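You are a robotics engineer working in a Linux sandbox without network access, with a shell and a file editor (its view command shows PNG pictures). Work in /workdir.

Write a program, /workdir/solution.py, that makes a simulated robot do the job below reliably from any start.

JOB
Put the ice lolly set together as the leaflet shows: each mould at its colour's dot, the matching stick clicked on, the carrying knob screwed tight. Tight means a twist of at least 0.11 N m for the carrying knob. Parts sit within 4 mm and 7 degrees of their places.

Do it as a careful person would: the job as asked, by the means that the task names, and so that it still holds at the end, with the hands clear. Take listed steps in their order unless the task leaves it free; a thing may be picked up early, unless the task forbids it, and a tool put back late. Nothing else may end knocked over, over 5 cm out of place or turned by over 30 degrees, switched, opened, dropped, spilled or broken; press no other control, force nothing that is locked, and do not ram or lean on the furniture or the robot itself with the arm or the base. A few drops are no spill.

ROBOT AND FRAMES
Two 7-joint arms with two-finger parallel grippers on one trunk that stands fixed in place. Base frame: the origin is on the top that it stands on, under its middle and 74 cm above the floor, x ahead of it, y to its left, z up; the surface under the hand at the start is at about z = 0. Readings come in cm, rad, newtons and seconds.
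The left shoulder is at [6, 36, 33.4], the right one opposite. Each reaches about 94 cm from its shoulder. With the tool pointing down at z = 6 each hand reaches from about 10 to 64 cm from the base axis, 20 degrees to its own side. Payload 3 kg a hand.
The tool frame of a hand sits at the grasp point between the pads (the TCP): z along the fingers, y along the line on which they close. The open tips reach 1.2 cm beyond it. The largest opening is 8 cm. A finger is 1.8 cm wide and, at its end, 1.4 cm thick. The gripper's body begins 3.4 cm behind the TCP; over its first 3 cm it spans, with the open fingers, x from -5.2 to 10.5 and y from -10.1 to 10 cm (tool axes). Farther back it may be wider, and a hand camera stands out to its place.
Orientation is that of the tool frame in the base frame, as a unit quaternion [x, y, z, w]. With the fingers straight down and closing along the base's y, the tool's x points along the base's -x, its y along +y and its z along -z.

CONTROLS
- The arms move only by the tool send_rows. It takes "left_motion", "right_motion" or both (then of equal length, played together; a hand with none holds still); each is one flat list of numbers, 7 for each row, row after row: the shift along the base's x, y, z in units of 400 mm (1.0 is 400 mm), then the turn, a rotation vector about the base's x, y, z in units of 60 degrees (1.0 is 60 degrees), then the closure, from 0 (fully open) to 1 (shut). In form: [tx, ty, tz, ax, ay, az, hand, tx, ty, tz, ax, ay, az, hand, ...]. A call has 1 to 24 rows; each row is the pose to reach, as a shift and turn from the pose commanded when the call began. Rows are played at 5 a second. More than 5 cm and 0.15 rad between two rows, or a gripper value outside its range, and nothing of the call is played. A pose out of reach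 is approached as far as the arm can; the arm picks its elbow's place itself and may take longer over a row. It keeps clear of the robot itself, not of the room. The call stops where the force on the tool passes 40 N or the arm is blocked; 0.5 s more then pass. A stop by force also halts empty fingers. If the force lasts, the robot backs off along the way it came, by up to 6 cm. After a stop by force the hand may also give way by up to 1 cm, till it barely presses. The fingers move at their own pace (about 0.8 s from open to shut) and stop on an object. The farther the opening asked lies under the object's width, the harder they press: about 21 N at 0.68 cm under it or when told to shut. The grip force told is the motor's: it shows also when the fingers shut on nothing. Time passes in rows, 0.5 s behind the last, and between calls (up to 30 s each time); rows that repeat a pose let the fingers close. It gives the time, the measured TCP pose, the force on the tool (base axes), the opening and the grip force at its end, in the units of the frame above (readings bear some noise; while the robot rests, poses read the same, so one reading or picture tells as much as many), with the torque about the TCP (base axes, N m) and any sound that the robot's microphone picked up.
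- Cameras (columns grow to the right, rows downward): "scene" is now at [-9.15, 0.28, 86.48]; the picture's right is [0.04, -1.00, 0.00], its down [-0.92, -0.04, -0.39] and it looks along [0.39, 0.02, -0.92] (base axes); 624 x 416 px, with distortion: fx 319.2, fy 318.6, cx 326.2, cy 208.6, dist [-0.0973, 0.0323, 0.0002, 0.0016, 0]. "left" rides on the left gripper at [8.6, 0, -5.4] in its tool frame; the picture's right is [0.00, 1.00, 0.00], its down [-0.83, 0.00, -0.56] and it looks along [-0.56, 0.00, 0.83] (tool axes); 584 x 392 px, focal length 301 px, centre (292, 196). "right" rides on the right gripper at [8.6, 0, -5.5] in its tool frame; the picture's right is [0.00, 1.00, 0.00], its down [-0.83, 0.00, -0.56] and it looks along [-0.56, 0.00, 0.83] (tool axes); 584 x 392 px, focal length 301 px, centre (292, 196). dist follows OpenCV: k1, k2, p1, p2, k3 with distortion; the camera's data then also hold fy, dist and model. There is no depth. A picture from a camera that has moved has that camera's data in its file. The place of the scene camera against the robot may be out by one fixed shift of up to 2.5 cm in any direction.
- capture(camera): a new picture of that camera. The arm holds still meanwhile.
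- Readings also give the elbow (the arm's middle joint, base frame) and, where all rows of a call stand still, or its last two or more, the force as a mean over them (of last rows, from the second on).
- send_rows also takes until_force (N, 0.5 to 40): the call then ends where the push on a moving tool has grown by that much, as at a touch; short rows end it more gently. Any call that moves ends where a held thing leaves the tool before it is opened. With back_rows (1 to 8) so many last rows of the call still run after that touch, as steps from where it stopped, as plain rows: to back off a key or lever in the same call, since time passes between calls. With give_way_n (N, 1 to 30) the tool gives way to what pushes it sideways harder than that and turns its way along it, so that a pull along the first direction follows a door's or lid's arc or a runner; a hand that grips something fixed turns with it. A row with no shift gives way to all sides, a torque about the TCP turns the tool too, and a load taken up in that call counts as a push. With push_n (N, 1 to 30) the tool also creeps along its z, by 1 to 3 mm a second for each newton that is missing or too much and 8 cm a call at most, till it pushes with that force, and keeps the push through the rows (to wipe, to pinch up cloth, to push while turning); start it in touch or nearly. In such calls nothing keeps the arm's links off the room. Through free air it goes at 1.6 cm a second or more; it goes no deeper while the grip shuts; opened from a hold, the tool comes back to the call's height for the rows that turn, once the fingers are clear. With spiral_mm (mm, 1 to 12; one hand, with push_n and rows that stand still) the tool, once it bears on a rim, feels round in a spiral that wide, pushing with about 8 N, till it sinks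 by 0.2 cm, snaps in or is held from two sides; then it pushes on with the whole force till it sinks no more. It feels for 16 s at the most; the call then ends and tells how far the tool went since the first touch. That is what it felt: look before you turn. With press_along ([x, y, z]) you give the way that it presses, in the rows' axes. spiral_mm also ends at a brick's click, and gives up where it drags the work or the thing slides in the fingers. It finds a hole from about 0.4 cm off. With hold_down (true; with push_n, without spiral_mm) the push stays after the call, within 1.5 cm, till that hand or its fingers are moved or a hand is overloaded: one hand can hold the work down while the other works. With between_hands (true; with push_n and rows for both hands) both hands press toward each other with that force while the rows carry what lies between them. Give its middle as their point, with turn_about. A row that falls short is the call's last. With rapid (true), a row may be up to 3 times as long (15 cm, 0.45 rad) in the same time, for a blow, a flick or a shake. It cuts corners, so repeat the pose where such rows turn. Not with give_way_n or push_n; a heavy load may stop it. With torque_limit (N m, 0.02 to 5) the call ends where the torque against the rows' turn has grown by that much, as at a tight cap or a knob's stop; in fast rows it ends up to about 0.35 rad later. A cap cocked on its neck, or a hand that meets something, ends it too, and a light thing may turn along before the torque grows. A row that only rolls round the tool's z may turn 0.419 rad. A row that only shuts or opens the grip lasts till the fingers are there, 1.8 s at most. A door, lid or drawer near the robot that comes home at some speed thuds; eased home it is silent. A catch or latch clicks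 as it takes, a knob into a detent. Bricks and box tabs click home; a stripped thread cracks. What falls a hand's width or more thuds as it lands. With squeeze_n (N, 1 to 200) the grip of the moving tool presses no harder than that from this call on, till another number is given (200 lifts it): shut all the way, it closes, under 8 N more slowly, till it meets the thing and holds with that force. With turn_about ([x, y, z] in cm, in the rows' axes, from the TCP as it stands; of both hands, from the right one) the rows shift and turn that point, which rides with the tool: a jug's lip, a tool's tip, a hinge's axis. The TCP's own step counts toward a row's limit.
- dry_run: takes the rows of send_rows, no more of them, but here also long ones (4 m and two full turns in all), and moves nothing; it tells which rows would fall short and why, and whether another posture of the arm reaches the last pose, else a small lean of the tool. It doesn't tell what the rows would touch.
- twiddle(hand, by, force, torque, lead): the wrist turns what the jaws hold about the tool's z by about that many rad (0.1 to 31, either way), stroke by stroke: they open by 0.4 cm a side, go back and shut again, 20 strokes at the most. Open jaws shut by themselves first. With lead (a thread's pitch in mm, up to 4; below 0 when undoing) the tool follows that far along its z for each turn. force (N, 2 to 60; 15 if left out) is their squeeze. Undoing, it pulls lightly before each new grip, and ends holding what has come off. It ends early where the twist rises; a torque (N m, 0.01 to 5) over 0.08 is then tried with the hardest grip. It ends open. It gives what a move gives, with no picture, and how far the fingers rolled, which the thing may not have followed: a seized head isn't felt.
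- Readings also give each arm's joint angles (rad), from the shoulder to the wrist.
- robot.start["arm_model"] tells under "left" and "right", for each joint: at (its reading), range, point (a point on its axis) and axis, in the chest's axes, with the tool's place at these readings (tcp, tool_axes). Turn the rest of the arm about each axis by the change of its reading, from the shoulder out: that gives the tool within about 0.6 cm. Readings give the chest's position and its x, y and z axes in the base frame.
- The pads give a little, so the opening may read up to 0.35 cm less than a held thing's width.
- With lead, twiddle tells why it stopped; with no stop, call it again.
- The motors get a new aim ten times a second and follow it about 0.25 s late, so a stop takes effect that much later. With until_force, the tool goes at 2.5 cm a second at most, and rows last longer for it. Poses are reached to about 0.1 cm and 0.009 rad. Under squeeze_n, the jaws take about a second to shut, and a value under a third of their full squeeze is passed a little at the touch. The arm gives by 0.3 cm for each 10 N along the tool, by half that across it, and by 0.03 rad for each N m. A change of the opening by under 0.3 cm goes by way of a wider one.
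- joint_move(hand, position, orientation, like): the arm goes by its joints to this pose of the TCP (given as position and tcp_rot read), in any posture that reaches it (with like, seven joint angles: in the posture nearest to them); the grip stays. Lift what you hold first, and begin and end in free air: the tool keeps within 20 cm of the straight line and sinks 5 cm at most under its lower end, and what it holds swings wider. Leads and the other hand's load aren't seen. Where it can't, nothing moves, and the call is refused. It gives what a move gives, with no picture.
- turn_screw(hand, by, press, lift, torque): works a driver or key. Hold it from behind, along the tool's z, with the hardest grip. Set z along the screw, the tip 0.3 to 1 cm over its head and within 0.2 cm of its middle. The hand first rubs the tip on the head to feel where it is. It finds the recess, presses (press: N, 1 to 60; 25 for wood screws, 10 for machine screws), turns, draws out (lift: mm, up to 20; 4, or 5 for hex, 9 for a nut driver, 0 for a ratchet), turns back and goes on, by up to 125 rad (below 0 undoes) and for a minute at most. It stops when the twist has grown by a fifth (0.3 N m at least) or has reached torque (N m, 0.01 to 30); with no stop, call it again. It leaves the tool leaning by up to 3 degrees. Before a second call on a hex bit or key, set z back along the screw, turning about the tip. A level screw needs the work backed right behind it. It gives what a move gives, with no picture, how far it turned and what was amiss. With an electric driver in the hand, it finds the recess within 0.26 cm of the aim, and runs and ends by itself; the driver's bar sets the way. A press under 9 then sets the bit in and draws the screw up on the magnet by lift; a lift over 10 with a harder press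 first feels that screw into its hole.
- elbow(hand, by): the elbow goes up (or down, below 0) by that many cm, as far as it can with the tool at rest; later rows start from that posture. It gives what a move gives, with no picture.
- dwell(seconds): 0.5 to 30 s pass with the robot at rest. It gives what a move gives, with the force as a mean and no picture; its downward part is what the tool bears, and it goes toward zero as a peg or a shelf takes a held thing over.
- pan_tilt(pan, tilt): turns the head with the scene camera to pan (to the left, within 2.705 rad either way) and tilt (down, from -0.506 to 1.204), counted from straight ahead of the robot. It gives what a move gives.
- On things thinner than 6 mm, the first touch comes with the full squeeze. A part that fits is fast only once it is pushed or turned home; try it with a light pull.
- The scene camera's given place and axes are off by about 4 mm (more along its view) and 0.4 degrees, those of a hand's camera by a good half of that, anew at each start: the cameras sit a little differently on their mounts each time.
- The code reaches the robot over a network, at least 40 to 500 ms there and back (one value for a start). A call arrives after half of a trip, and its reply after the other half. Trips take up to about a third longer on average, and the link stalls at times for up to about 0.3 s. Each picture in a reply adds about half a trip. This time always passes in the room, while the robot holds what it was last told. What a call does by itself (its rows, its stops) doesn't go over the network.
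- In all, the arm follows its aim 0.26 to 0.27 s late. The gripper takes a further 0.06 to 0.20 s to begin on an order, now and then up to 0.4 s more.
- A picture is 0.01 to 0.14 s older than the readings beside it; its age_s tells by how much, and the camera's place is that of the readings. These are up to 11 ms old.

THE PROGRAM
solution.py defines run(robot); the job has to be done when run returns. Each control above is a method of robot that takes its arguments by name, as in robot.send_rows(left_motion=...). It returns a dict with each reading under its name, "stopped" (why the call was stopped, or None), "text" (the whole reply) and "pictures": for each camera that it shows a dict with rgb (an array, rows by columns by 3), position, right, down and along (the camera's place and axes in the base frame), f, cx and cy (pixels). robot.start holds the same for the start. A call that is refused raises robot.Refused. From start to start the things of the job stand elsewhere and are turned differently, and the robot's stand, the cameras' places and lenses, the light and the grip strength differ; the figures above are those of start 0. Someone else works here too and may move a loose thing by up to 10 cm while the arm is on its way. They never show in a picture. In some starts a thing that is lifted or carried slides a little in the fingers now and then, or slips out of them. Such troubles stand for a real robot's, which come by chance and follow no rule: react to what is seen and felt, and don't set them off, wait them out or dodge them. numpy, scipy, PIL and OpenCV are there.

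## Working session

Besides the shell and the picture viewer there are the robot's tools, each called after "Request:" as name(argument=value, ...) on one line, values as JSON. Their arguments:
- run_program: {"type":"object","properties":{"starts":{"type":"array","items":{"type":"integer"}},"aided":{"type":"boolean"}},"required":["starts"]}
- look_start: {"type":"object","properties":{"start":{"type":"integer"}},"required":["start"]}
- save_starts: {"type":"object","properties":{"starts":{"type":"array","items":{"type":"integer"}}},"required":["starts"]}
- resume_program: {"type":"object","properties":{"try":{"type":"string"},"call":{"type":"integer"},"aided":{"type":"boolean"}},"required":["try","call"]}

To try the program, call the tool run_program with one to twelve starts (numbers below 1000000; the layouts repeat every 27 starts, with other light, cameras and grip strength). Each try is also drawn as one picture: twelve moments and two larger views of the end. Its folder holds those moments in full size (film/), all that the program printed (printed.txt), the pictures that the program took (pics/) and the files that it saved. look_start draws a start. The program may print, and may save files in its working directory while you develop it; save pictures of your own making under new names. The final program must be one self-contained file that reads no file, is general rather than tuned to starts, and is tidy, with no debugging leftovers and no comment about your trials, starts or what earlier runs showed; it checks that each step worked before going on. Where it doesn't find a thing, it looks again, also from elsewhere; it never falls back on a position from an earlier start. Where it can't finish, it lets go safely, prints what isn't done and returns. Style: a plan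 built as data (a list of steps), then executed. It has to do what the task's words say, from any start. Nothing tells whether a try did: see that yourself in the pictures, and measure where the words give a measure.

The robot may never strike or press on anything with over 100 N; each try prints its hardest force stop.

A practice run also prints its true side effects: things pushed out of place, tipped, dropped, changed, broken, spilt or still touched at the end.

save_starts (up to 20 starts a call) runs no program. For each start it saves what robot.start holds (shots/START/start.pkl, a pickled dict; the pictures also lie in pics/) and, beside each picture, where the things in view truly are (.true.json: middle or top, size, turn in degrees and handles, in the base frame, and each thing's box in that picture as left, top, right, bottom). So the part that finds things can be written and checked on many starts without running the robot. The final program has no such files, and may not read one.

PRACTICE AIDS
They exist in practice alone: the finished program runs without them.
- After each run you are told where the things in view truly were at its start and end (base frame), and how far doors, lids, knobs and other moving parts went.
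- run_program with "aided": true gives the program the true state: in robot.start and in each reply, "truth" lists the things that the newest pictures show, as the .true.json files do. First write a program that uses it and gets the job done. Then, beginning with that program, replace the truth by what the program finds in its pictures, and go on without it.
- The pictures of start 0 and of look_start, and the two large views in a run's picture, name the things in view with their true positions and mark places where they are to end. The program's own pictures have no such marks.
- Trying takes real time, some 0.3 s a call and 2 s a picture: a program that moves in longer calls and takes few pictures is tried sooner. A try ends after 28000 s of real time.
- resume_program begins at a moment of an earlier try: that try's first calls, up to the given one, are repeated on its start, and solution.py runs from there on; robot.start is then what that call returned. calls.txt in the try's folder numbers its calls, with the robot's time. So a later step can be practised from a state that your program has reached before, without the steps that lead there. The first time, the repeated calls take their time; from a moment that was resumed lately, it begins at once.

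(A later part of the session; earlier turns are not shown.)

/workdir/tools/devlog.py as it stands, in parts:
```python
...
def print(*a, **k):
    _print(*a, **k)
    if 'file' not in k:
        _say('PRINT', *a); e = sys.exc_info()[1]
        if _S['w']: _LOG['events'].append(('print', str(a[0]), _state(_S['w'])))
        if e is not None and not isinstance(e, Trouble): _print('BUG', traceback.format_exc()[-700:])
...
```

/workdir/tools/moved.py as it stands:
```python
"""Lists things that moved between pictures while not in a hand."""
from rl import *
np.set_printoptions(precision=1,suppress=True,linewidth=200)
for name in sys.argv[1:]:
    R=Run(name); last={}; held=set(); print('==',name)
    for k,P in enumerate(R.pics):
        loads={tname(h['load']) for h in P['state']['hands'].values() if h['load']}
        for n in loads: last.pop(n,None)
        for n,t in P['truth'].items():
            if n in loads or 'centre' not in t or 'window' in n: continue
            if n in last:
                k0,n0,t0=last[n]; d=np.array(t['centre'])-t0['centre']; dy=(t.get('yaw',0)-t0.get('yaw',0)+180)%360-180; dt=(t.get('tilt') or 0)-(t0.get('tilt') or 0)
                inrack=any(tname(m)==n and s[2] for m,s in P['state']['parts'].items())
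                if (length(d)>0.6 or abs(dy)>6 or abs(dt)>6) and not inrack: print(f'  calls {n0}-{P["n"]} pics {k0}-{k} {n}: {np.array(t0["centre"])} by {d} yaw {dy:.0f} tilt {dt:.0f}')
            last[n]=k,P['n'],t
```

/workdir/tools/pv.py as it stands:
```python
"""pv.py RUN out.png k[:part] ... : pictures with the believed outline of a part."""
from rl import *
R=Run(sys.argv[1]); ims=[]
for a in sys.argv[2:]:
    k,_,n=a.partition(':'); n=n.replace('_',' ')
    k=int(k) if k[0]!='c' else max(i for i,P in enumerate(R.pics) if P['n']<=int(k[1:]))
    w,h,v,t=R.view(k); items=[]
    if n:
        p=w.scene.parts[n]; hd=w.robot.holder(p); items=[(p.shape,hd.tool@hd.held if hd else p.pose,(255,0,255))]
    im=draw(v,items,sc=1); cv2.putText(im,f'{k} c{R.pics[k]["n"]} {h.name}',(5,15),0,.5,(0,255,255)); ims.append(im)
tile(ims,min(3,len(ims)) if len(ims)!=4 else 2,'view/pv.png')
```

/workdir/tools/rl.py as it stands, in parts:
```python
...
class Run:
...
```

Request:
run_program(starts=[600,601,602,603,604,605,606,607,608,609], aided=true)

```text
start 600: the program ran to its end; ended at 1377 s after 675 calls; force stops 0; side effects: none; picture: runs/028_start600/film.png
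truly, at the start (base frame, cm): lolly rack middle [28.4, -10.2, 3.2], turned 169.0 degrees; red lolly mould middle [34.5, 18.5, 4.5], turned -90.0 degrees; orange lolly mould middle [47.7, 38.5, 4.0], turned -128.0 degrees; yellow lolly mould middle [34.5, 10.7, 4.5], turned -90.0 degrees; green lolly mould middle [42.0, 10.7, 4.5], turned -90.0 degrees; blue lolly mould middle [33.9, 32.3, 4.0], turned -162.0 degrees; purple lolly mould middle [42.0, 18.5, 4.5], turned -90.0 degrees; red lolly stick middle [45.5, -41.3, 1.3], turned -86.0 degrees; orange lolly stick middle [28.0, -44.6, 5.9], turned -94.0 degrees; yellow lolly stick middle [43.1, -39.7, 2.6], turned -44.0 degrees; green lolly stick middle [29.1, -29.0, 5.9], turned -94.0 degrees; blue lolly stick middle [37.1, -29.6, 5.9], turned -94.0 degrees; purple lolly stick middle [28.6, -36.8, 5.9], turned -94.0 degrees; carrying knob middle [19.0, 23.4, 5.2], turned 56.0 degrees; lolly leaflet middle [58.5, -7.3, 13.3], turned -91.0 degrees; orange t-shirt middle [61.8, -50.3, 3.6]
truly, at the end (base frame, cm): lolly rack middle [28.2, -10.4, 3.2], turned 171.0 degrees; red lolly mould middle [34.7, -15.0, 4.5], turned 171.0 degrees; orange lolly mould middle [27.6, -13.8, 4.5], turned 171.0 degrees; yellow lolly mould middle [20.5, -12.7, 4.5], turned 171.0 degrees; green lolly mould middle [35.9, -8.3, 4.5], turned 171.0 degrees; blue lolly mould middle [28.7, -7.1, 4.5], turned 171.0 degrees; purple lolly mould middle [21.5, -6.0, 4.5], turned -9.0 degrees; red lolly stick middle [34.6, -15.0, 7.6], turned -9.0 degrees; orange lolly stick middle [27.6, -13.8, 7.6], turned 171.0 degrees; yellow lolly stick middle [20.6, -12.7, 7.6], turned 171.0 degrees; green lolly stick middle [35.9, -8.3, 7.6],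 turned 171.0 degrees; blue lolly stick middle [28.7, -7.1, 7.6], turned -10.0 degrees; purple lolly stick middle [21.4, -5.9, 7.6], turned -9.0 degrees; carrying knob middle [28.2, -10.4, 10.3], turned -162.0 degrees
truly, parts that move: second window sash turns from 0 (shut) to 80 (open) degrees: 0 at the start, 0 to 0 on the way, 0 at the end
Trying to set the yellow mould at its dot: the rack is not where it was.
Trying to set the purple mould at its dot: the purple mould is not where it was.
Trying to click the yellow stick on: the yellow stick is not where it was.
Trying to click the red stick on: the red stick is not where it was.
Trying to click the purple stick on: the purple mould is not where it was.
Trying to start the carrying knob on its stud: the knob is not where it was.
Trying to start the carrying knob on its stud: the rack is not where it was.
The lolly set is put together.
calls 675 pics 170 cpu 273

start 601: the program ran to its end; ended at 1996 s after 844 calls; force stops 0; side effects: none; picture: runs/028_start601/film.png
truly, at the start (base frame, cm): lolly rack middle [28.5, 6.1, 3.2], turned -10.0 degrees; red lolly mould middle [34.5, 33.5, 4.5], turned -90.0 degrees; orange lolly mould middle [53.1, 38.2, 4.0], turned 111.0 degrees; yellow lolly mould middle [34.5, 25.7, 4.5], turned -90.0 degrees; green lolly mould middle [42.0, 25.7, 4.5], turned -90.0 degrees; blue lolly mould middle [34.5, 41.3, 4.5], turned -90.0 degrees; purple lolly mould middle [42.0, 33.5, 4.5], turned -90.0 degrees; red lolly stick middle [53.1, -20.3, 1.9], turned -130.0 degrees; orange lolly stick middle [21.9, -27.9, 3.0], turned 134.0 degrees; yellow lolly stick middle [42.1, -19.1, 5.9], turned -83.0 degrees; green lolly stick middle [33.2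, -12.3, 5.9], turned -83.0 degrees; blue lolly stick middle [41.1, -11.3, 5.9], turned -83.0 degrees; purple lolly stick middle [34.1, -20.1, 5.9], turned -83.0 degrees; carrying knob middle [19.0, 38.8, 5.2], turned 153.0 degrees; lolly leaflet middle [60.4, 9.0, 13.3], turned -92.0 degrees; mould block middle [34.5, 33.5, 1.1], turned -90.0 degrees
truly, at the end (base frame, cm): lolly rack middle [28.3, 6.2, 3.2], turned -13.0 degrees; red lolly mould middle [22.1, 11.1, 4.5], turned 167.0 degrees; orange lolly mould middle [29.0, 9.5, 4.5], turned 167.0 degrees; yellow lolly mould middle [36.0, 8.0, 4.6], turned -13.0 degrees; green lolly mould middle [20.4, 4.4, 4.5], turned 167.0 degrees; blue lolly mould middle [27.4, 2.8, 4.5], turned -13.0 degrees; purple lolly mould middle [34.5, 1.2, 4.5], turned 167.0 degrees; red lolly stick middle [22.1, 11.0, 7.6], turned -13.0 degrees; orange lolly stick middle [28.9, 9.6, 7.6], turned 167.0 degrees; yellow lolly stick middle [35.9, 7.2, 7.7], turned 167.0 degrees; green lolly stick middle [20.3, 4.4, 7.6], turned -13.0 degrees; blue lolly stick middle [27.5, 2.8, 7.6], turned -12.0 degrees; purple lolly stick middle [34.5, 1.2, 7.7], turned 167.0 degrees; carrying knob middle [28.3, 6.2, 10.3], turned -100.0 degrees
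truly, parts that move: second window sash turns from 0 (shut) to 80 (open) degrees: 0 at the start, 0 to 0 on the way, 0 at the end
Trying to set the green mould at its dot: it slipped out of the fingers.
Trying to click the red stick on: there is less room than it seemed.
Trying to start the carrying knob on its stud: it slipped out of the fingers.
Trying to start the carrying knob on its stud: the knob is not where it was.
Trying to start the carrying knob on its stud: there is less room than it seemed.
Trying to start the carrying knob on its stud: the knob is not where it was.
Trying to start the carrying knob on its stud: it is not in the fingers as it should be.
The lolly set is put together.
calls 844 pics 213 cpu 442

start 602: the program ran to its end; ended at 1415 s after 690 calls; force stops 0; side effects: none; picture: runs/028_start602/film.png
truly, at the start (base frame, cm): lolly rack middle [30.2, -4.4, 3.2], turned -86.0 degrees; red lolly mould middle [34.5, 23.5, 4.5], turned -90.0 degrees; orange lolly mould middle [33.4, 43.5, 4.0], turned 26.0 degrees; yellow lolly mould middle [34.5, 15.7, 4.5], turned -90.0 degrees; green lolly mould middle [42.0, 15.7, 4.5], turned -90.0 degrees; blue lolly mould middle [34.5, 31.3, 4.5], turned -90.0 degrees; purple lolly mould middle [42.0, 23.5, 4.5], turned -90.0 degrees; red lolly stick middle [26.3, -60.7, 3.0], turned -129.0 degrees; orange lolly stick middle [23.0, -46.7, 1.9], turned -24.0 degrees; yellow lolly stick middle [38.5, -31.5, 5.9], turned -90.0 degrees; green lolly stick middle [30.5, -23.7, 5.9], turned -90.0 degrees; blue lolly stick middle [42.9, -12.9, 1.9], turned -63.0 degrees; purple lolly stick middle [30.5, -31.5, 5.9], turned -90.0 degrees; carrying knob middle [19.7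, 28.9, 5.2], turned -100.0 degrees; orange t-shirt middle [61.8, -45.3, 3.6]; green t-shirt middle [61.1, 36.7, 3.2]
truly, at the end (base frame, cm): lolly rack middle [30.4, -4.5, 3.2], turned -85.0 degrees; red lolly mould middle [33.2, 3.0, 4.5], turned -85.0 degrees; orange lolly mould middle [33.8, -4.2, 4.5], turned -85.0 degrees; yellow lolly mould middle [34.4, -11.5, 4.5], turned 95.0 degrees; green lolly mould middle [26.5, 2.3, 4.5], turned -85.0 degrees; blue lolly mould middle [27.0, -4.8, 4.5], turned -85.0 degrees; purple lolly mould middle [27.6, -12.0, 4.5], turned -85.0 degrees; red lolly stick middle [33.2, 2.9, 7.6], turned 95.0 degrees; orange lolly stick middle [33.8, -4.1, 7.7], turned -85.0 degrees; yellow lolly stick middle [34.4, -11.6, 7.6], turned -85.0 degrees; green lolly stick middle [26.4, 2.3, 7.6], turned 95.0 degrees; blue lolly stick middle [27.0, -4.8, 7.6], turned 95.0 degrees; purple lolly stick middle [27.6, -12.0, 7.6], turned -85.0 degrees; carrying knob middle [30.4, -4.5, 10.3], turned -30.0 degrees
truly, parts that move: second window sash turns from 0 (shut) to 80 (open) degrees: 0 at the start, 0 to 0 on the way, 0 at the end
Trying to set the yellow mould at its dot: the rack is not where it was.
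Trying to set the green mould at its dot: the green mould is not where it was.
Trying to click the red stick on: the red mould is not where it was.
Trying to click the purple stick on: the purple stick is not where it was.
Trying to start the carrying knob on its stud: the knob is not where it was.
Trying to start the carrying knob on its stud: the rack is not where it was.
The lolly set is put together.
calls 690 pics 166 cpu 279

start 603: the program ran to its end; ended at 1472 s after 692 calls; force stops 0; side effects: none; picture: runs/028_start603/film.png
truly, at the start (base frame, cm): lolly rack middle [22.7, 2.0, 3.2], turned -70.0 degrees; red lolly mould middle [31.5, 30.2, 4.5], turned -99.0 degrees; orange lolly mould middle [40.1, 36.8, 4.5], turned -99.0 degrees; yellow lolly mould middle [30.4, 22.5, 4.5], turned -99.0 degrees; green lolly mould middle [37.9, 6.6, 4.0], turned -42.0 degrees; blue lolly mould middle [32.7, 38.0, 4.5], turned -99.0 degrees; purple lolly mould middle [39.0, 29.1, 4.5], turned -99.0 degrees; red lolly stick middle [39.8, -52.4, 1.9], turned -80.0 degrees; orange lolly stick middle [33.5, -56.2, 1.9], turned 15.0 degrees; yellow lolly stick middle [38.5, -26.5, 5.9], turned -90.0 degrees; green lolly stick middle [7.9, -24.1, 3.0], turned 8.0 degrees; blue lolly stick middle [38.5, -18.7, 5.9], turned -90.0 degrees; purple lolly stick middle [30.5, -26.5, 5.9], turned -90.0 degrees; carrying knob middle [19.5, 37.1, 5.2], turned 173.0 degrees; orange t-shirt middle [61.8, -40.3, 3.6]; lolly leaflet middle [60.0, -5.5, 13.3], turned -96.0 degrees
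truly, at the end (base frame, cm): lolly rack middle [22.9, 1.8, 3.2], turned -73.0 degrees; red lolly mould middle [24.1, 9.7, 4.5], turned 107.0 degrees; orange lolly mould middle [26.3, 2.8, 4.5], turned 107.0 degrees; yellow lolly mould middle [28.4, -4.1, 4.5], turned -73.0 degrees; green lolly mould middle [17.5, 7.7, 4.5], turned -72.0 degrees; blue lolly mould middle [19.7, 0.8, 4.5], turned 107.0 degrees; purple lolly mould middle [21.8, -6.2, 4.5], turned 107.0 degrees; red lolly stick middle [24.2, 9.6, 7.6], turned -73.0 degrees; orange lolly stick middle [26.3, 2.7, 7.6], turned -73.0 degrees; yellow lolly stick middle [28.4, -4.2, 7.6], turned 107.0 degrees; green lolly stick middle [17.5, 7.7, 7.6], turned -72.0 degrees; blue lolly stick middle [19.7, 0.7, 7.6], turned -72.0 degrees; purple lolly stick middle [21.8, -6.3, 7.6], turned 108.0 degrees; carrying knob middle [22.9, 1.8, 10.3], turned 47.0 degrees
truly, parts that move: second window sash turns from 0 (shut) to 80 (open) degrees: 0 at the start, 0 to 0 on the way, 0 at the end
Trying to set the red mould at its dot: it slipped out of the fingers.
Trying to click the red stick on: it slipped out of the fingers.
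Trying to start the carrying knob on its stud: it slipped out of the fingers.
Trying to start the carrying knob on its stud: the fingers did not get all the way in.
The lolly set is put together.
calls 692 pics 152 cpu 306

start 604: the program ran to its end; ended at 1179 s after 621 calls; force stops 0; side effects: none; picture: runs/028_start604/film.png
truly, at the start (base frame, cm): lolly rack middle [22.3, -0.7, 3.2], turned 70.0 degrees; red lolly mould middle [34.5, 28.5, 4.5], turned -90.0 degrees; orange lolly mould middle [42.0, 36.3, 4.5], turned -90.0 degrees; yellow lolly mould middle [34.5, 20.7, 4.5], turned -90.0 degrees; green lolly mould middle [42.0, 20.7, 4.5], turned -90.0 degrees; blue lolly mould middle [34.5, 36.3, 4.5], turned -90.0 degrees; purple lolly mould middle [42.0, 28.5, 4.5], turned -90.0 degrees; red lolly stick middle [41.6, -35.8, 5.9], turned -70.0 degrees; orange lolly stick middle [34.0, -38.4, 5.9], turned -70.0 degrees; yellow lolly stick middle [46.2, -22.7, 3.0], turned -149.0 degrees; green lolly stick middle [28.8, -23.7, 5.9], turned -70.0 degrees; blue lolly stick middle [27.8, -13.3, 3.0], turned -137.0 degrees; purple lolly stick middle [31.4, -31.1, 5.9], turned -70.0 degrees; carrying knob middle [20.4, 22.1, 5.2], turned 14.0 degrees; lolly leaflet middle [59.3, -0.2, 13.3], turned -89.0 degrees; orange t-shirt middle [61.8, -40.3, 3.6]
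truly, at the end (base frame, cm): lolly rack middle [21.0, -0.5, 3.2], turned 48.0 degrees; red lolly mould middle [13.6, -3.6, 4.5], turned -132.0 degrees; orange lolly mould middle [18.5, 1.8, 4.5], turned 48.0 degrees; yellow lolly mould middle [23.3, 7.1, 4.5], turned -132.0 degrees; green lolly mould middle [18.8, -8.1, 4.5], turned -132.0 degrees; blue lolly mould middle [23.6, -2.7, 4.5], turned 48.0 degrees; purple lolly mould middle [28.4, 2.6, 4.5], turned -132.0 degrees; red lolly stick middle [13.6, -3.7, 7.6], turned 48.0 degrees; orange lolly stick middle [18.5, 1.8, 7.7], turned -131.0 degrees; yellow lolly stick middle [23.3, 7.1, 7.6], turned 49.0 degrees; green lolly stick middle [18.8, -8.1, 7.6], turned -132.0 degrees; blue lolly stick middle [23.7, -2.7, 7.7], turned -133.0 degrees; purple lolly stick middle [28.4, 2.6, 7.6], turned -132.0 degrees; carrying knob middle [21.0, -0.5, 10.3], turned 18.0 degrees
truly, parts that move: second window sash turns from 0 (shut) to 80 (open) degrees: 0 at the start, 0 to 0 on the way, 0 at the end
Trying to set the blue mould at its dot: it slipped out of the fingers.
Trying to click the blue stick on: it slipped out of the fingers.
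Trying to start the carrying knob on its stud: it slipped out of the fingers.
Trying to look the set over: the rack is not where it was.
The lolly set is put together.
calls 621 pics 128 cpu 187

start 605: the program ran to its end; ended at 1641 s after 800 calls; force stops 0; side effects: none; picture: runs/028_start605/film.png
truly, at the start (base frame, cm): lolly rack middle [17.1, 0.5, 3.2], turned -98.0 degrees; red lolly mould middle [34.7, 27.2, 4.5], turned -86.0 degrees; orange lolly mould middle [41.6, 35.5, 4.5], turned -86.0 degrees; yellow lolly mould middle [35.2, 19.4, 4.5], turned -86.0 degrees; green lolly mould middle [42.7, 19.9, 4.5], turned -86.0 degrees; blue lolly mould middle [34.1, 35.0, 4.5], turned -86.0 degrees; purple lolly mould middle [42.1, 27.7, 4.5], turned -86.0 degrees; red lolly stick middle [32.5, -44.1, 3.0], turned -172.0 degrees; orange lolly stick middle [28.6, -42.5, 2.2], turned -166.0 degrees; yellow lolly stick middle [49.0, -20.4, 1.9], turned 69.0 degrees; green lolly stick middle [24.0, -20.1, 1.9], turned -111.0 degrees; blue lolly stick middle [42.6, -16.8, 5.9], turned -87.0 degrees; purple lolly stick middle [35.1, -25.0, 5.9], turned -87.0 degrees; carrying knob middle [18.3, 26.2, 5.2], turned 54.0 degrees; drying stand middle [39.1, -24.8, 3.4], turned -87.0 degrees; lolly leaflet middle [60.8, 1.4, 13.3], turned -91.0 degrees
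truly, at the end (base frame, cm): lolly rack middle [17.0, 0.1, 3.2], turned -98.0 degrees; red lolly mould middle [21.3, 6.8, 4.5], turned 83.0 degrees; orange lolly mould middle [20.3, -0.4, 4.5], turned -97.0 degrees; yellow lolly mould middle [19.4, -7.4, 4.5], turned 83.0 degrees; green lolly mould middle [14.5, 7.6, 4.5], turned 83.0 degrees; blue lolly mould middle [13.7, 0.5, 4.5], turned -97.0 degrees; purple lolly mould middle [12.6, -6.7, 4.5], turned -98.0 degrees; red lolly stick middle [21.3, 6.7, 7.6], turned 82.0 degrees; orange lolly stick middle [20.3, -0.5, 7.6], turned 82.0 degrees; yellow lolly stick middle [19.4, -7.5, 7.6], turned 84.0 degrees; green lolly stick middle [14.5, 7.7, 7.6], turned 83.0 degrees; blue lolly stick middle [13.7, 0.4, 7.6], turned 82.0 degrees; purple lolly stick middle [12.6, -6.8, 7.6], turned 82.0 degrees; carrying knob middle [17.0, 0.1, 10.3], turned 115.0 degrees
truly, parts that move: second window sash turns from 0 (shut) to 80 (open) degrees: 0 at the start, 0 to 0 on the way, 0 at the end
Trying to set the yellow mould at its dot: it slipped out of the fingers.
Trying to click the orange stick on: it slipped out of the fingers.
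Trying to start the carrying knob on its stud: it slipped out of the fingers.
The lolly set is put together.
calls 800 pics 177 cpu 336

start 606: the program ran to its end; ended at 1233 s after 591 calls; force stops 0; side effects: none; picture: runs/028_start606/film.png
truly, at the start (base frame, cm): lolly rack middle [28.4, 3.0, 3.2], turned 170.0 degrees; red lolly mould middle [34.5, 28.5, 4.5], turned -90.0 degrees; orange lolly mould middle [36.4, 47.4, 4.0], turned 122.0 degrees; yellow lolly mould middle [34.5, 20.7, 4.5], turned -90.0 degrees; green lolly mould middle [42.0, 20.7, 4.5], turned -90.0 degrees; blue lolly mould middle [34.5, 36.3, 4.5], turned -90.0 degrees; purple lolly mould middle [42.0, 28.5, 4.5], turned -90.0 degrees; red lolly stick middle [26.4, -51.5, 1.9], turned 94.0 degrees; orange lolly stick middle [30.5, -34.3, 5.9], turned -90.0 degrees; yellow lolly stick middle [38.5, -26.5, 5.9], turned -90.0 degrees; green lolly stick middle [20.5, -24.9, 1.9], turned -133.0 degrees; blue lolly stick middle [38.5, -18.7, 5.9], turned -90.0 degrees; purple lolly stick middle [20.3, -31.7, 1.9], turned 57.0 degrees; carrying knob middle [21.9, 24.5, 5.2], turned 157.0 degrees; green t-shirt middle [61.1, 41.7, 3.2]; drying stand middle [34.5, -26.5, 3.4], turned -90.0 degrees
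truly, at the end (base frame, cm): lolly rack middle [28.3, 2.8, 3.2], turned 171.0 degrees; red lolly mould middle [35.0, -1.7, 4.5], turned -9.0 degrees; orange lolly mould middle [27.9, -0.6, 4.5], turned 172.0 degrees; yellow lolly mould middle [20.7, 0.5, 4.5], turned -9.0 degrees; green lolly mould middle [36.0, 5.1, 4.5], turned -9.0 degrees; blue lolly mould middle [28.9, 6.1, 4.5], turned -9.0 degrees; purple lolly mould middle [21.7, 7.3, 4.5], turned 171.0 degrees; red lolly stick middle [34.9, -1.7, 7.6], turned 171.0 degrees; orange lolly stick middle [28.0, -0.6, 7.6], turned 172.0 degrees; yellow lolly stick middle [20.8, 0.4, 7.6], turned 171.0 degrees; green lolly stick middle [36.1, 5.1, 7.7], turned -8.0 degrees; blue lolly stick middle [28.8, 6.1, 7.6], turned -8.0 degrees; purple lolly stick middle [21.7, 7.3, 7.6], turned 171.0 degrees; carrying knob middle [28.3, 2.8, 10.3], turned 110.0 degrees
truly, parts that move: second window sash turns from 0 (shut) to 80 (open) degrees: 0 at the start, 0 to 0 on the way, 0 at the end
Trying to set the orange mould at its dot: it slipped out of the fingers.
Trying to click the green stick on: it slipped out of the fingers.
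Trying to start the carrying knob on its stud: it slipped out of the fingers.
The lolly set is put together.
calls 591 pics 128 cpu 200

start 607: the program ran to its end; ended at 4170 s after 1811 calls; force stops 0; side effects: none; picture: runs/028_start607/film.png
truly, at the start (base frame, cm): lolly rack middle [33.0, 3.5, 3.2], turned -163.0 degrees; red lolly mould middle [34.5, 28.5, 4.5], turned -90.0 degrees; orange lolly mould middle [37.2, 43.0, 4.0], turned 107.0 degrees; yellow lolly mould middle [34.5, 20.7, 4.5], turned -90.0 degrees; green lolly mould middle [42.0, 20.7, 4.5], turned -90.0 degrees; blue lolly mould middle [34.5, 36.3, 4.5], turned -90.0 degrees; purple lolly mould middle [42.0, 28.5, 4.5], turned -90.0 degrees; red lolly stick middle [32.9, -53.9, 1.9], turned -171.0 degrees; orange lolly stick middle [19.8, -33.6, 2.2], turned -32.0 degrees; yellow lolly stick middle [39.3, -21.7, 5.9], turned -92.0 degrees; green lolly stick middle [20.2, -21.1, 3.0], turned 80.0 degrees; blue lolly stick middle [39.6, -13.9, 5.9], turned -92.0 degrees; purple lolly stick middle [20.9, -26.4, 2.2], turned -96.0 degrees; carrying knob middle [27.0, 28.5, 5.7], turned 90.0 degrees; orange t-shirt middle [61.8, -40.3, 3.6]; green t-shirt middle [61.2, 41.7, 3.2]
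truly, at the end (base frame, cm): lolly rack middle [32.8, 3.5, 3.2], turned -163.0 degrees; red lolly mould middle [34.4, 29.8, 4.2], turned -90.0 degrees; orange lolly mould middle [33.7, 0.3, 4.5], turned 17.0 degrees; yellow lolly mould middle [26.9, -1.8, 4.5], turned -163.0 degrees; green lolly mould middle [38.8, 8.9, 4.5], turned 17.0 degrees; blue lolly mould middle [31.9, 6.7, 4.5], turned 17.0 degrees; purple lolly mould middle [24.9, 4.8, 4.5], turned 17.0 degrees; red lolly stick middle [32.9, -53.9, 1.9], turned -171.0 degrees; orange lolly stick middle [33.7, 0.3, 7.6], turned -164.0 degrees; yellow lolly stick middle [26.8, -1.9, 7.6], turned -163.0 degrees; green lolly stick middle [38.7, 8.9, 7.6], turned 17.0 degrees; blue lolly stick middle [31.9, 6.8, 7.7], turned -163.0 degrees; purple lolly stick middle [25.0, 4.8, 7.6], turned 17.0 degrees; carrying knob middle [30.9, 25.1, 3.3], turned 50.0 degrees
truly, parts that move: second window sash turns from 0 (shut) to 80 (open) degrees: 0 at the start, 0 to 0 on the way, 0 at the end
n arm can reach.
Trying to set the red mould at its dot: there is no grip that an arm can reach.
Trying to set the red mould at its dot: there is no grip that an arm can reach.
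Trying to set the red mould at its dot: there is no grip that an arm can reach.
Trying to set the red mould at its dot: there is no grip that an arm can reach.
Trying to set the red mould at its dot: there is no grip that an arm can reach.
Trying to set the red mould at its dot: there is no grip that an arm can reach.
Trying to start the carrying knob on its stud: the knob is not to be seen.
Trying to start the carrying knob on its stud: the knob is not to be seen.
Trying to start the carrying knob on its stud: the knob is not to be seen.
Trying to start the carrying knob on its stud: the knob is not to be seen.
Trying to start the carrying knob on its stud: the knob is not where it was.
Trying to start the carrying knob on its stud: the knob is not to be seen.
Trying to start the carrying knob on its stud: the knob is not to be seen.
Trying to start the carrying knob on its stud: the knob is not to be seen.
Trying to set the red mould at its dot: there is no grip that an arm can reach.
Trying to set the red mould at its dot: there is no grip that an arm can reach.
Trying to set the red mould at its dot: there is no grip that an arm can reach.
Trying to set the red mould at its dot: there is no grip that an arm can reach.
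Trying to set the red mould at its dot: there is no grip that an arm can reach.
Trying to set the red mould at its dot: there is no grip that an arm can reach.
Trying to set the red mould at its dot: there is no grip that an arm can reach.
Trying to set the red mould at its dot: there is no grip that an arm can reach.
Trying to start the carrying knob on its stud: the knob is not to be seen.
Trying to start the carrying knob on its stud: the knob is not to be seen.
Trying to start the carrying knob on its stud: the knob is not to be seen.
Trying to start the carrying knob on its stud: the knob is not to be seen.
Trying to start the carrying knob on its stud: the knob is not to be seen.
Trying to start the carrying knob on its stud: the knob is not to be seen.
Trying to start the carrying knob on its stud: the knob is not to be seen.
Trying to start the carrying knob on its stud: the knob is not to be seen.
Not done: set the red mould at its dot; click the red stick on; start the carrying knob on its stud; screw the carrying knob tight.
calls 1811 pics 672 cpu 1069

start 608: the program ran to its end; ended at 1005 s after 506 calls; force stops 0; side effects: none; picture: runs/028_start608/film.png
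truly, at the start (base frame, cm): lolly rack middle [29.1, -6.6, 3.2], turned -155.0 degrees; red lolly mould middle [34.5, 18.5, 4.5], turned -90.0 degrees; orange lolly mould middle [39.4, 35.8, 4.0], turned -36.0 degrees; yellow lolly mould middle [34.5, 10.7, 4.5], turned -90.0 degrees; green lolly mould middle [42.0, 10.7, 4.5], turned -90.0 degrees; blue lolly mould middle [30.9, 33.0, 4.0], turned 8.0 degrees; purple lolly mould middle [42.0, 18.5, 4.5], turned -90.0 degrees; red lolly stick middle [40.4, -41.4, 5.9], turned -86.0 degrees; orange lolly stick middle [41.2, -53.8, 3.0], turned -9.0 degrees; yellow lolly stick middle [39.9, -33.6, 5.9], turned -86.0 degrees; green lolly stick middle [24.0, -23.5, 4.7], turned -161.0 degrees; blue lolly stick middle [39.3, -25.8, 5.9], turned -86.0 degrees; purple lolly stick middle [19.5, -33.4, 1.9], turned 137.0 degrees; carrying knob middle [19.1, 26.3, 5.2], turned 123.0 degrees; lolly leaflet middle [60.6, -11.8, 13.3], turned -90.0 degrees; drying stand middle [35.9, -33.8, 3.4], turned -86.0 degrees
truly, at the end (base frame, cm): lolly rack middle [29.3, -6.5, 3.2], turned -163.0 degrees; red lolly mould middle [37.2, -7.6, 4.5], turned 16.0 degrees; orange lolly mould middle [30.3, -9.8, 4.5], turned 17.0 degrees; yellow lolly mould middle [23.3, -11.9, 4.5], turned -163.0 degrees; green lolly mould middle [35.2, -1.1, 4.5], turned 17.0 degrees; blue lolly mould middle [28.2, -3.2, 4.5], turned -163.0 degrees; purple lolly mould middle [21.3, -5.4, 4.5], turned -163.0 degrees; red lolly stick middle [37.3, -7.6, 7.6], turned 16.0 degrees; orange lolly stick middle [30.2, -9.9, 7.6], turned 17.0 degrees; yellow lolly stick middle [23.4, -11.9, 7.6], turned -163.0 degrees; green lolly stick middle [35.3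, -1.1, 7.6], turned 17.0 degrees; blue lolly stick middle [28.3, -3.2, 7.6], turned -163.0 degrees; purple lolly stick middle [21.3, -5.4, 7.6], turned 17.0 degrees; carrying knob middle [29.3, -6.5, 10.3], turned 157.0 degrees; second window handle middle [77.8, 30.7, 63.7], turned to 0.0 degrees (shut 0.0, open 90.0)
truly, parts that move: second window handle turns from 0 (shut) to 90 (open) degrees: 0 at the start, 0 to 0 on the way, 0 at the end; second window sash turns from 0 (shut) to 80 (open) degrees: 0 at the start, 0 to 0 on the way, 0 at the end
Trying to click the blue stick on: it slipped out of the fingers.
Trying to start the carrying knob on its stud: it slipped out of the fingers.
The lolly set is put together.
calls 506 pics 102 cpu 140

start 609: the program ran to its end; ended at 1147 s after 490 calls; force stops 0; side effects: none; picture: runs/028_start609/film.png
truly, at the start (base frame, cm): lolly rack middle [24.6, 0.4, 3.2], turned -47.0 degrees; red lolly mould middle [32.8, 30.0, 4.5], turned -100.0 degrees; orange lolly mould middle [41.6, 36.4, 4.5], turned -100.0 degrees; yellow lolly mould middle [31.4, 22.4, 4.5], turned -100.0 degrees; green lolly mould middle [43.0, 7.1, 4.0], turned 26.0 degrees; blue lolly mould middle [34.2, 37.7, 4.5], turned -100.0 degrees; purple lolly mould middle [40.2, 28.7, 4.5], turned -100.0 degrees; red lolly stick middle [41.9, -38.2, 5.9], turned -94.0 degrees; orange lolly stick middle [33.9, -37.7, 5.9], turned -94.0 degrees; yellow lolly stick middle [42.3, -30.4, 5.9], turned -94.0 degrees; green lolly stick middle [34.8, -22.1, 5.9], turned -94.0 degrees; blue lolly stick middle [48.2, -7.9, 2.9], turned 5.0 degrees; purple lolly stick middle [34.4, -29.9, 5.9], turned -94.0 degrees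; carrying knob middle [25.5, 31.4, 5.7], turned 80.0 degrees; lolly leaflet middle [61.5, 6.9, 13.3], turned -89.0 degrees; drying stand middle [38.4, -30.1, 3.4], turned -94.0 degrees
truly, at the end (base frame, cm): lolly rack middle [25.0, 0.2, 3.2], turned -44.0 degrees; red lolly mould middle [22.3, 7.6, 4.5], turned 137.0 degrees; orange lolly mould middle [27.4, 2.6, 4.5], turned -44.0 degrees; yellow lolly mould middle [32.5, -2.4, 4.5], turned -44.0 degrees; green lolly mould middle [17.6, 2.7, 4.5], turned 136.0 degrees; blue lolly mould middle [22.7, -2.3, 4.5], turned 136.0 degrees; purple lolly mould middle [27.8, -7.3, 4.5], turned -44.0 degrees; red lolly stick middle [22.3, 7.6, 7.6], turned -44.0 degrees; orange lolly stick middle [27.4, 2.6, 7.7], turned -43.0 degrees; yellow lolly stick middle [32.6, -2.4, 7.7], turned -44.0 degrees; green lolly stick middle [17.6, 2.7, 7.6], turned -44.0 degrees; blue lolly stick middle [22.8, -2.3, 7.7], turned 136.0 degrees; purple lolly stick middle [27.8, -7.3, 7.6], turned 136.0 degrees; carrying knob middle [25.0, 0.2, 10.3], turned 23.0 degrees; second window handle middle [77.8, 40.7, 63.7], turned to 0.0 degrees (shut 0.0, open 90.0)
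truly, parts that move: second window handle turns from 0 (shut) to 90 (open) degrees: 0 at the start, 0 to 0 on the way, 0 at the end; second window sash turns from 0 (shut) to 80 (open) degrees: 0 at the start, 0 to 0 on the way, 0 at the end
Trying to click the purple stick on: it slipped out of the fingers.
The lolly set is put together.
calls 490 pics 88 cpu 151
```

```bash
cd /workdir && grep -n "INJECT\|TROUBLES\|PRINT" runs/028_start601/dev.txt | cut -c1-170; grep "yellow" runs/028_start601/dev.txt | cut -c1-190; ./py tools/moved.py 028_start601 | cut -c1-170; ./py - <<'EOF'
from rl import *
R=Run('028_start601'); last=None
for k,P in enumerate(R.pics):
    t=P['truth'].get('yellow lolly mould')
    if t and (t['centre'],t['tilt'])!=last: last=t['centre'],t['tilt']; print(k,P['n'],last)
EOF
```

```text
36:[34 85s] TROUBLES {('drop', 'purple stick'), ('drop', 'green mould'), ('drop', 'knob')}
192:[150 324s] INJECT drop green mould [41.97 25.78 15.99]
195:[152 328s] PRINT Trying to set the green mould at its dot: it slipped out of the fingers.
417:[338 750s] PRINT Trying to click the red stick on: there is less room than it seemed.
611:[489 1089s] INJECT drop knob [36.58  9.56 41.71]
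614:[491 1092s] PRINT Trying to start the carrying knob on its stud: it slipped out of the fingers.
676:[544 1240s] PRINT Trying to start the carrying knob on its stud: the knob is not where it was.
741:[596 1404s] PRINT Trying to start the carrying knob on its stud: there is less room than it seemed.
761:[611 1456s] PRINT Trying to start the carrying knob on its stud: the knob is not where it was.
848:[683 1658s] PRINT Trying to start the carrying knob on its stud: it is not in the fingers as it should be.
1037:[844 1996s] PRINT The lolly set is put together.
[34 85s] pick yellow mould cost 0.4 right z3.6 w2.5 p0 s0.0 k0 q[ 1.21  0.64 -0.09  1.69  0.07  0.82 -0.47] out[-0.    0.    0.25] (4.9s)
[37 95s] refit yellow mould 1.0 moved [-0.01  0.09  0.03 -0.    0.    0.01] ERR [-0.    0.01  0.  ] tilt 0/0 yaw 0 (0.1s)
[37 95s] confirm yellow mould ERR [-0.    0.01  0.  ] tilt 0/0 yaw 0 (0.1s)
[44 108s] inspect yellow mould 0.8 held [-0.12  0.07  3.64] z[ 0.01 -0.02 -1.  ] ERR [0.02 0.15 0.03] tilt 1/1 yaw -0 (0.5s)
[46 112s] inspect yellow mould 0.7 held [-0.18  0.07  3.67] z[ 0.01 -0.01 -1.  ] ERR [-0.18  0.01 -0.03] tilt 0/0 yaw 1 (0.2s)
[55 131s] sits_right yellow mould True off [0. 0. 0.] ERR [ 0.02 -0.06  0.  ] tilt 0/0 yaw 1 (0.1s)
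[255 554s] refit yellow stick 0.9 moved [ 0.   -0.04 -0.11  0.01 -0.    0.01] ERR [-0.03 -0.08 -0.27] tilt 3/0 yaw 0 (0.1s)
[257 561s] refit yellow stick 0.48 moved [ 0.07  0.03 -0.    0.   -0.01 -0.  ] ERR [ 0.04 -0.01 -0.06] tilt 4/0 yaw -0 (0.1s)
[259 569s] refit yellow stick 0.72 moved [-0.12  0.06  0.02  0.03  0.02  0.01] ERR [-0.13  0.06  0.01] tilt 0/0 yaw 1 (0.1s)
[262 577s] refit yellow stick 0.87 moved [-0.08 -0.13 -0.    0.03  0.02 -0.02] ERR [-0.09 -0.15 -0.01] tilt 0/0 yaw -2 (0.1s)
[262 577s] pick yellow stick cost 0.6 left z3.3 w1.2 p0 s0.0 k0 q[ 0.98  0.54  0.01  1.83 -0.01  0.74 -0.47] out[-0.    0.01  0.25] (6.8s)
[269 599s] refit yellow stick 0.96 moved [ 0.05 -0.18 -0.02  0.03  0.02  0.01] ERR [ 0.04 -0.2  -0.02] tilt 0/0 yaw -0 (0.1s)
[269 599s] confirm yellow stick ERR [ 0.04 -0.2  -0.02] tilt 0/0 yaw -0 (0.1s)
[276 612s] inspect yellow stick 0.95 held [0.07 0.05 3.29] z[-0.01 -0.   -1.  ] ERR [ 0.04 -0.1   0.02] tilt 0/0 yaw 0 (0.1s)
[279 617s] inspect yellow stick 0.83 held [0.07 0.05 3.3 ] z[-0.01 -0.   -1.  ] ERR [-0.1  -0.01 -0.06] tilt 0/0 yaw -0 (0.1s)
[843 1991s] sits_right yellow mould True off [-0.05  0.03  0.  ] ERR [-0.01 -0.1  -0.1 ] tilt 0/13 yaw 0 (0.0s)
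[843 1991s] sits_right yellow stick True off [-0.05  0.03  0.  ] ERR [ 0.09  0.7  -0.1 ] tilt 0/13 yaw 0 (0.2s)
== 028_start601
  calls 338-349 pics 89-90 green lolly stick: [ 33.2 -12.3   5.9] by [-4.  -0.5  0. ] yaw 0 tilt 0
  calls 338-349 pics 89-90 blue lolly stick: [ 41.1 -11.3   5.9] by [-4.  -0.5  0. ] yaw 0 tilt 0
  calls 338-349 pics 89-90 purple lolly stick: [ 34.1 -20.1   5.9] by [-4.  -0.4  0. ] yaw 0 tilt 0
  calls 338-358 pics 89-94 drying stand: [ 38.1 -19.6   3.4] by [-4.  -0.4  0. ] yaw 0 tilt 0
  calls 739-817 pics 196-201 drying stand: [ 34.1 -20.    3.4] by [4.  0.2 0. ] yaw 0 tilt 0
0 8 ([34.5, 25.7, 4.5], 0)
13 44 ([34.4, 25.7, 12.4], 1)
14 46 ([36.3, 8.2, 12.5], 0)
15 55 ([36.2, 8.2, 4.5], 0)
23 98 ([36.1, 8.2, 4.5], 0)
116 460 ([35.9, 8.1, 4.5], 0)
121 494 ([35.9, 8.2, 4.6], 13)
197 808 ([36.0, 8.0, 4.6], 13)
```

View /workdir/runs/028_start601/film.png

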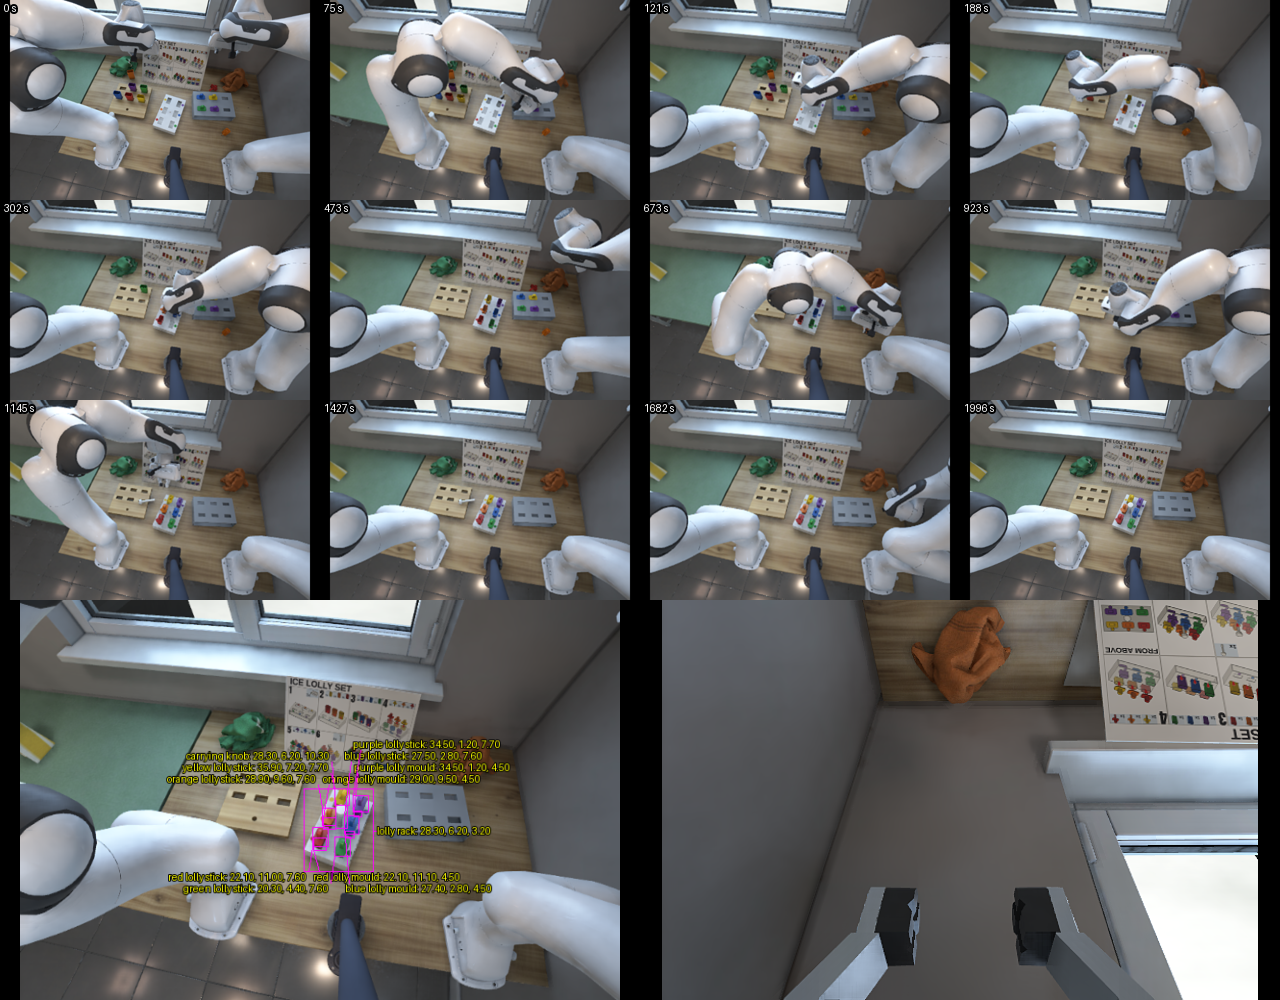

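```bash
cd /workdir && grep -n "INJECT\|TROUBLES\|PRINT" runs/028_start607/dev.txt | cut -c1-150 | awk '{k=$0; sub(/^[^ ]* [^ ]* /,"",k); if(k!=p) print; p=k}' | head -30; grep "red mould" runs/028_start607/dev.txt | cut -c1-170 | head -16;  ./py - <<'EOF'
from rl import *
R=Run('028_start607')
for n in ('red lolly mould','carrying knob'):
  last=None
  for k,P in enumerate(R.pics):
    t=P['truth'].get(n)
    if t and (t['centre'],t['tilt'])!=last: last=t['centre'],t['tilt']; print(n,k,P['n'],last,t['yaw'])
EOF
```

```text
38:[36 94s] TROUBLES {('drop', 'yellow stick'), ('drop', 'red mould'), ('drop', 'knob')}
109:[88 213s] INJECT drop red mould [34.51 28.46 16.1 ]
112:[90 216s] PRINT Trying to set the red mould at its dot: it slipped out of the fingers.
152:[124 307s] PRINT Trying to set the red mould at its dot: there is no grip that an arm can reach.
304:[226 532s] INJECT drop yellow stick [56.08  7.04 45.75]
307:[228 535s] PRINT Trying to click the yellow stick on: it slipped out of the fingers.
666:[515 1211s] INJECT drop knob [26.83 28.36 17.94]
669:[517 1215s] PRINT Trying to start the carrying knob on its stud: it slipped out of the fingers.
706:[551 1299s] PRINT Trying to start the carrying knob on its stud: the knob is not where it was.
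938:[768 1828s] PRINT Trying to start the carrying knob on its stud: the knob is not to be seen.
1064:[875 2069s] PRINT Trying to set the red mould at its dot: there is no grip that an arm can reach.
1173:[954 2224s] PRINT Trying to start the carrying knob on its stud: the knob is not to be seen.
1390:[1162 2702s] PRINT Trying to start the carrying knob on its stud: the knob is not where it was.
1474:[1243 2896s] PRINT Trying to start the carrying knob on its stud: the knob is not to be seen.
1613:[1363 3169s] PRINT Trying to set the red mould at its dot: there is no grip that an arm can reach.
1722:[1442 3326s] PRINT Trying to start the carrying knob on its stud: the knob is not to be seen.
2116:[1811 4170s] PRINT Not done: set the red mould at its dot; click the red stick on; start the carrying knob on its stud; screw the carrying knob t
[36 94s] TROUBLES {('drop', 'yellow stick'), ('drop', 'red mould'), ('drop', 'knob')}
[76 187s] pick red mould cost 1.0 right z3.6 w2.5 p0 s0.0 k0 q[ 1.06  0.72  0.12  1.55 -0.1   0.88 -0.35] out[-0.    0.    0.25] (0.9s)
[81 198s] refit red mould 1.0 moved [-0.02 -0.14 -0.07 -0.    0.    0.  ] ERR [-0.07 -0.1  -0.  ] tilt 0/0 yaw 0 (0.1s)
[81 198s] confirm red mould ERR [-0.07 -0.1  -0.  ] tilt 0/0 yaw 0 (0.1s)
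[88 213s] inspect red mould 0.79 held [-0.21  0.03  3.71] z[ 0.02  0.01 -1.  ] ERR [-0.02  0.05 -0.01] tilt 0/1 yaw 0 (0.4s)
[88 213s] INJECT drop red mould [34.51 28.46 16.1 ]
[90 216s] PRINT Trying to set the red mould at its dot: it slipped out of the fingers.
[122 302s] refit red mould 0.88 moved [ 0.02  0.03 -0.11  0.    0.    0.01] ERR [-0.05  0.17 -0.21] tilt 60/61 yaw 0 (0.1s)
[124 307s] refit red mould 0.87 moved [-0.04  0.05 -0.04 -0.01  0.01 -0.  ] ERR [-0.11  0.18 -0.15] tilt 61/61 yaw 1 (0.1s)
[124 307s] pick red mould NONE (1.3s)
[124 307s] clearing red mould worth inf by None [] (0.0s)
[124 307s] PRINT Trying to set the red mould at its dot: there is no grip that an arm can reach.
[128 315s] refit red mould 0.97 moved [-0.02  0.02  0.    0.01  0.01 -0.01] ERR [-0.13  0.12 -0.1 ] tilt 61/61 yaw 3 (0.1s)
[128 315s] pick red mould NONE (1.3s)
[128 315s] clearing red mould worth inf by None [] (0.0s)
[128 315s] PRINT Trying to set the red mould at its dot: there is no grip that an arm can reach.
red lolly mould 0 9 ([34.5, 28.5, 4.5], 0) -90.0
red lolly mould 21 88 ([34.5, 28.6, 12.4], 1) -90.0
red lolly mould 22 94 ([34.4, 29.7, 4.3], 61) -94.0
red lolly mould 53 184 ([34.4, 29.8, 4.2], 62) -90.0
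carrying knob 0 9 ([27.0, 28.5, 5.7], 0) 90.0
carrying knob 129 515 ([26.9, 28.6, 13.5], 0) 90.0
carrying knob 130 521 ([30.9, 25.1, 3.3], 84) 50.0
```

```bash
cd /workdir && ./py tools/pv.py 028_start607 c122:red_mould c128:red_mould 130 131 132 c551:knob
```

```text
(no output)
```

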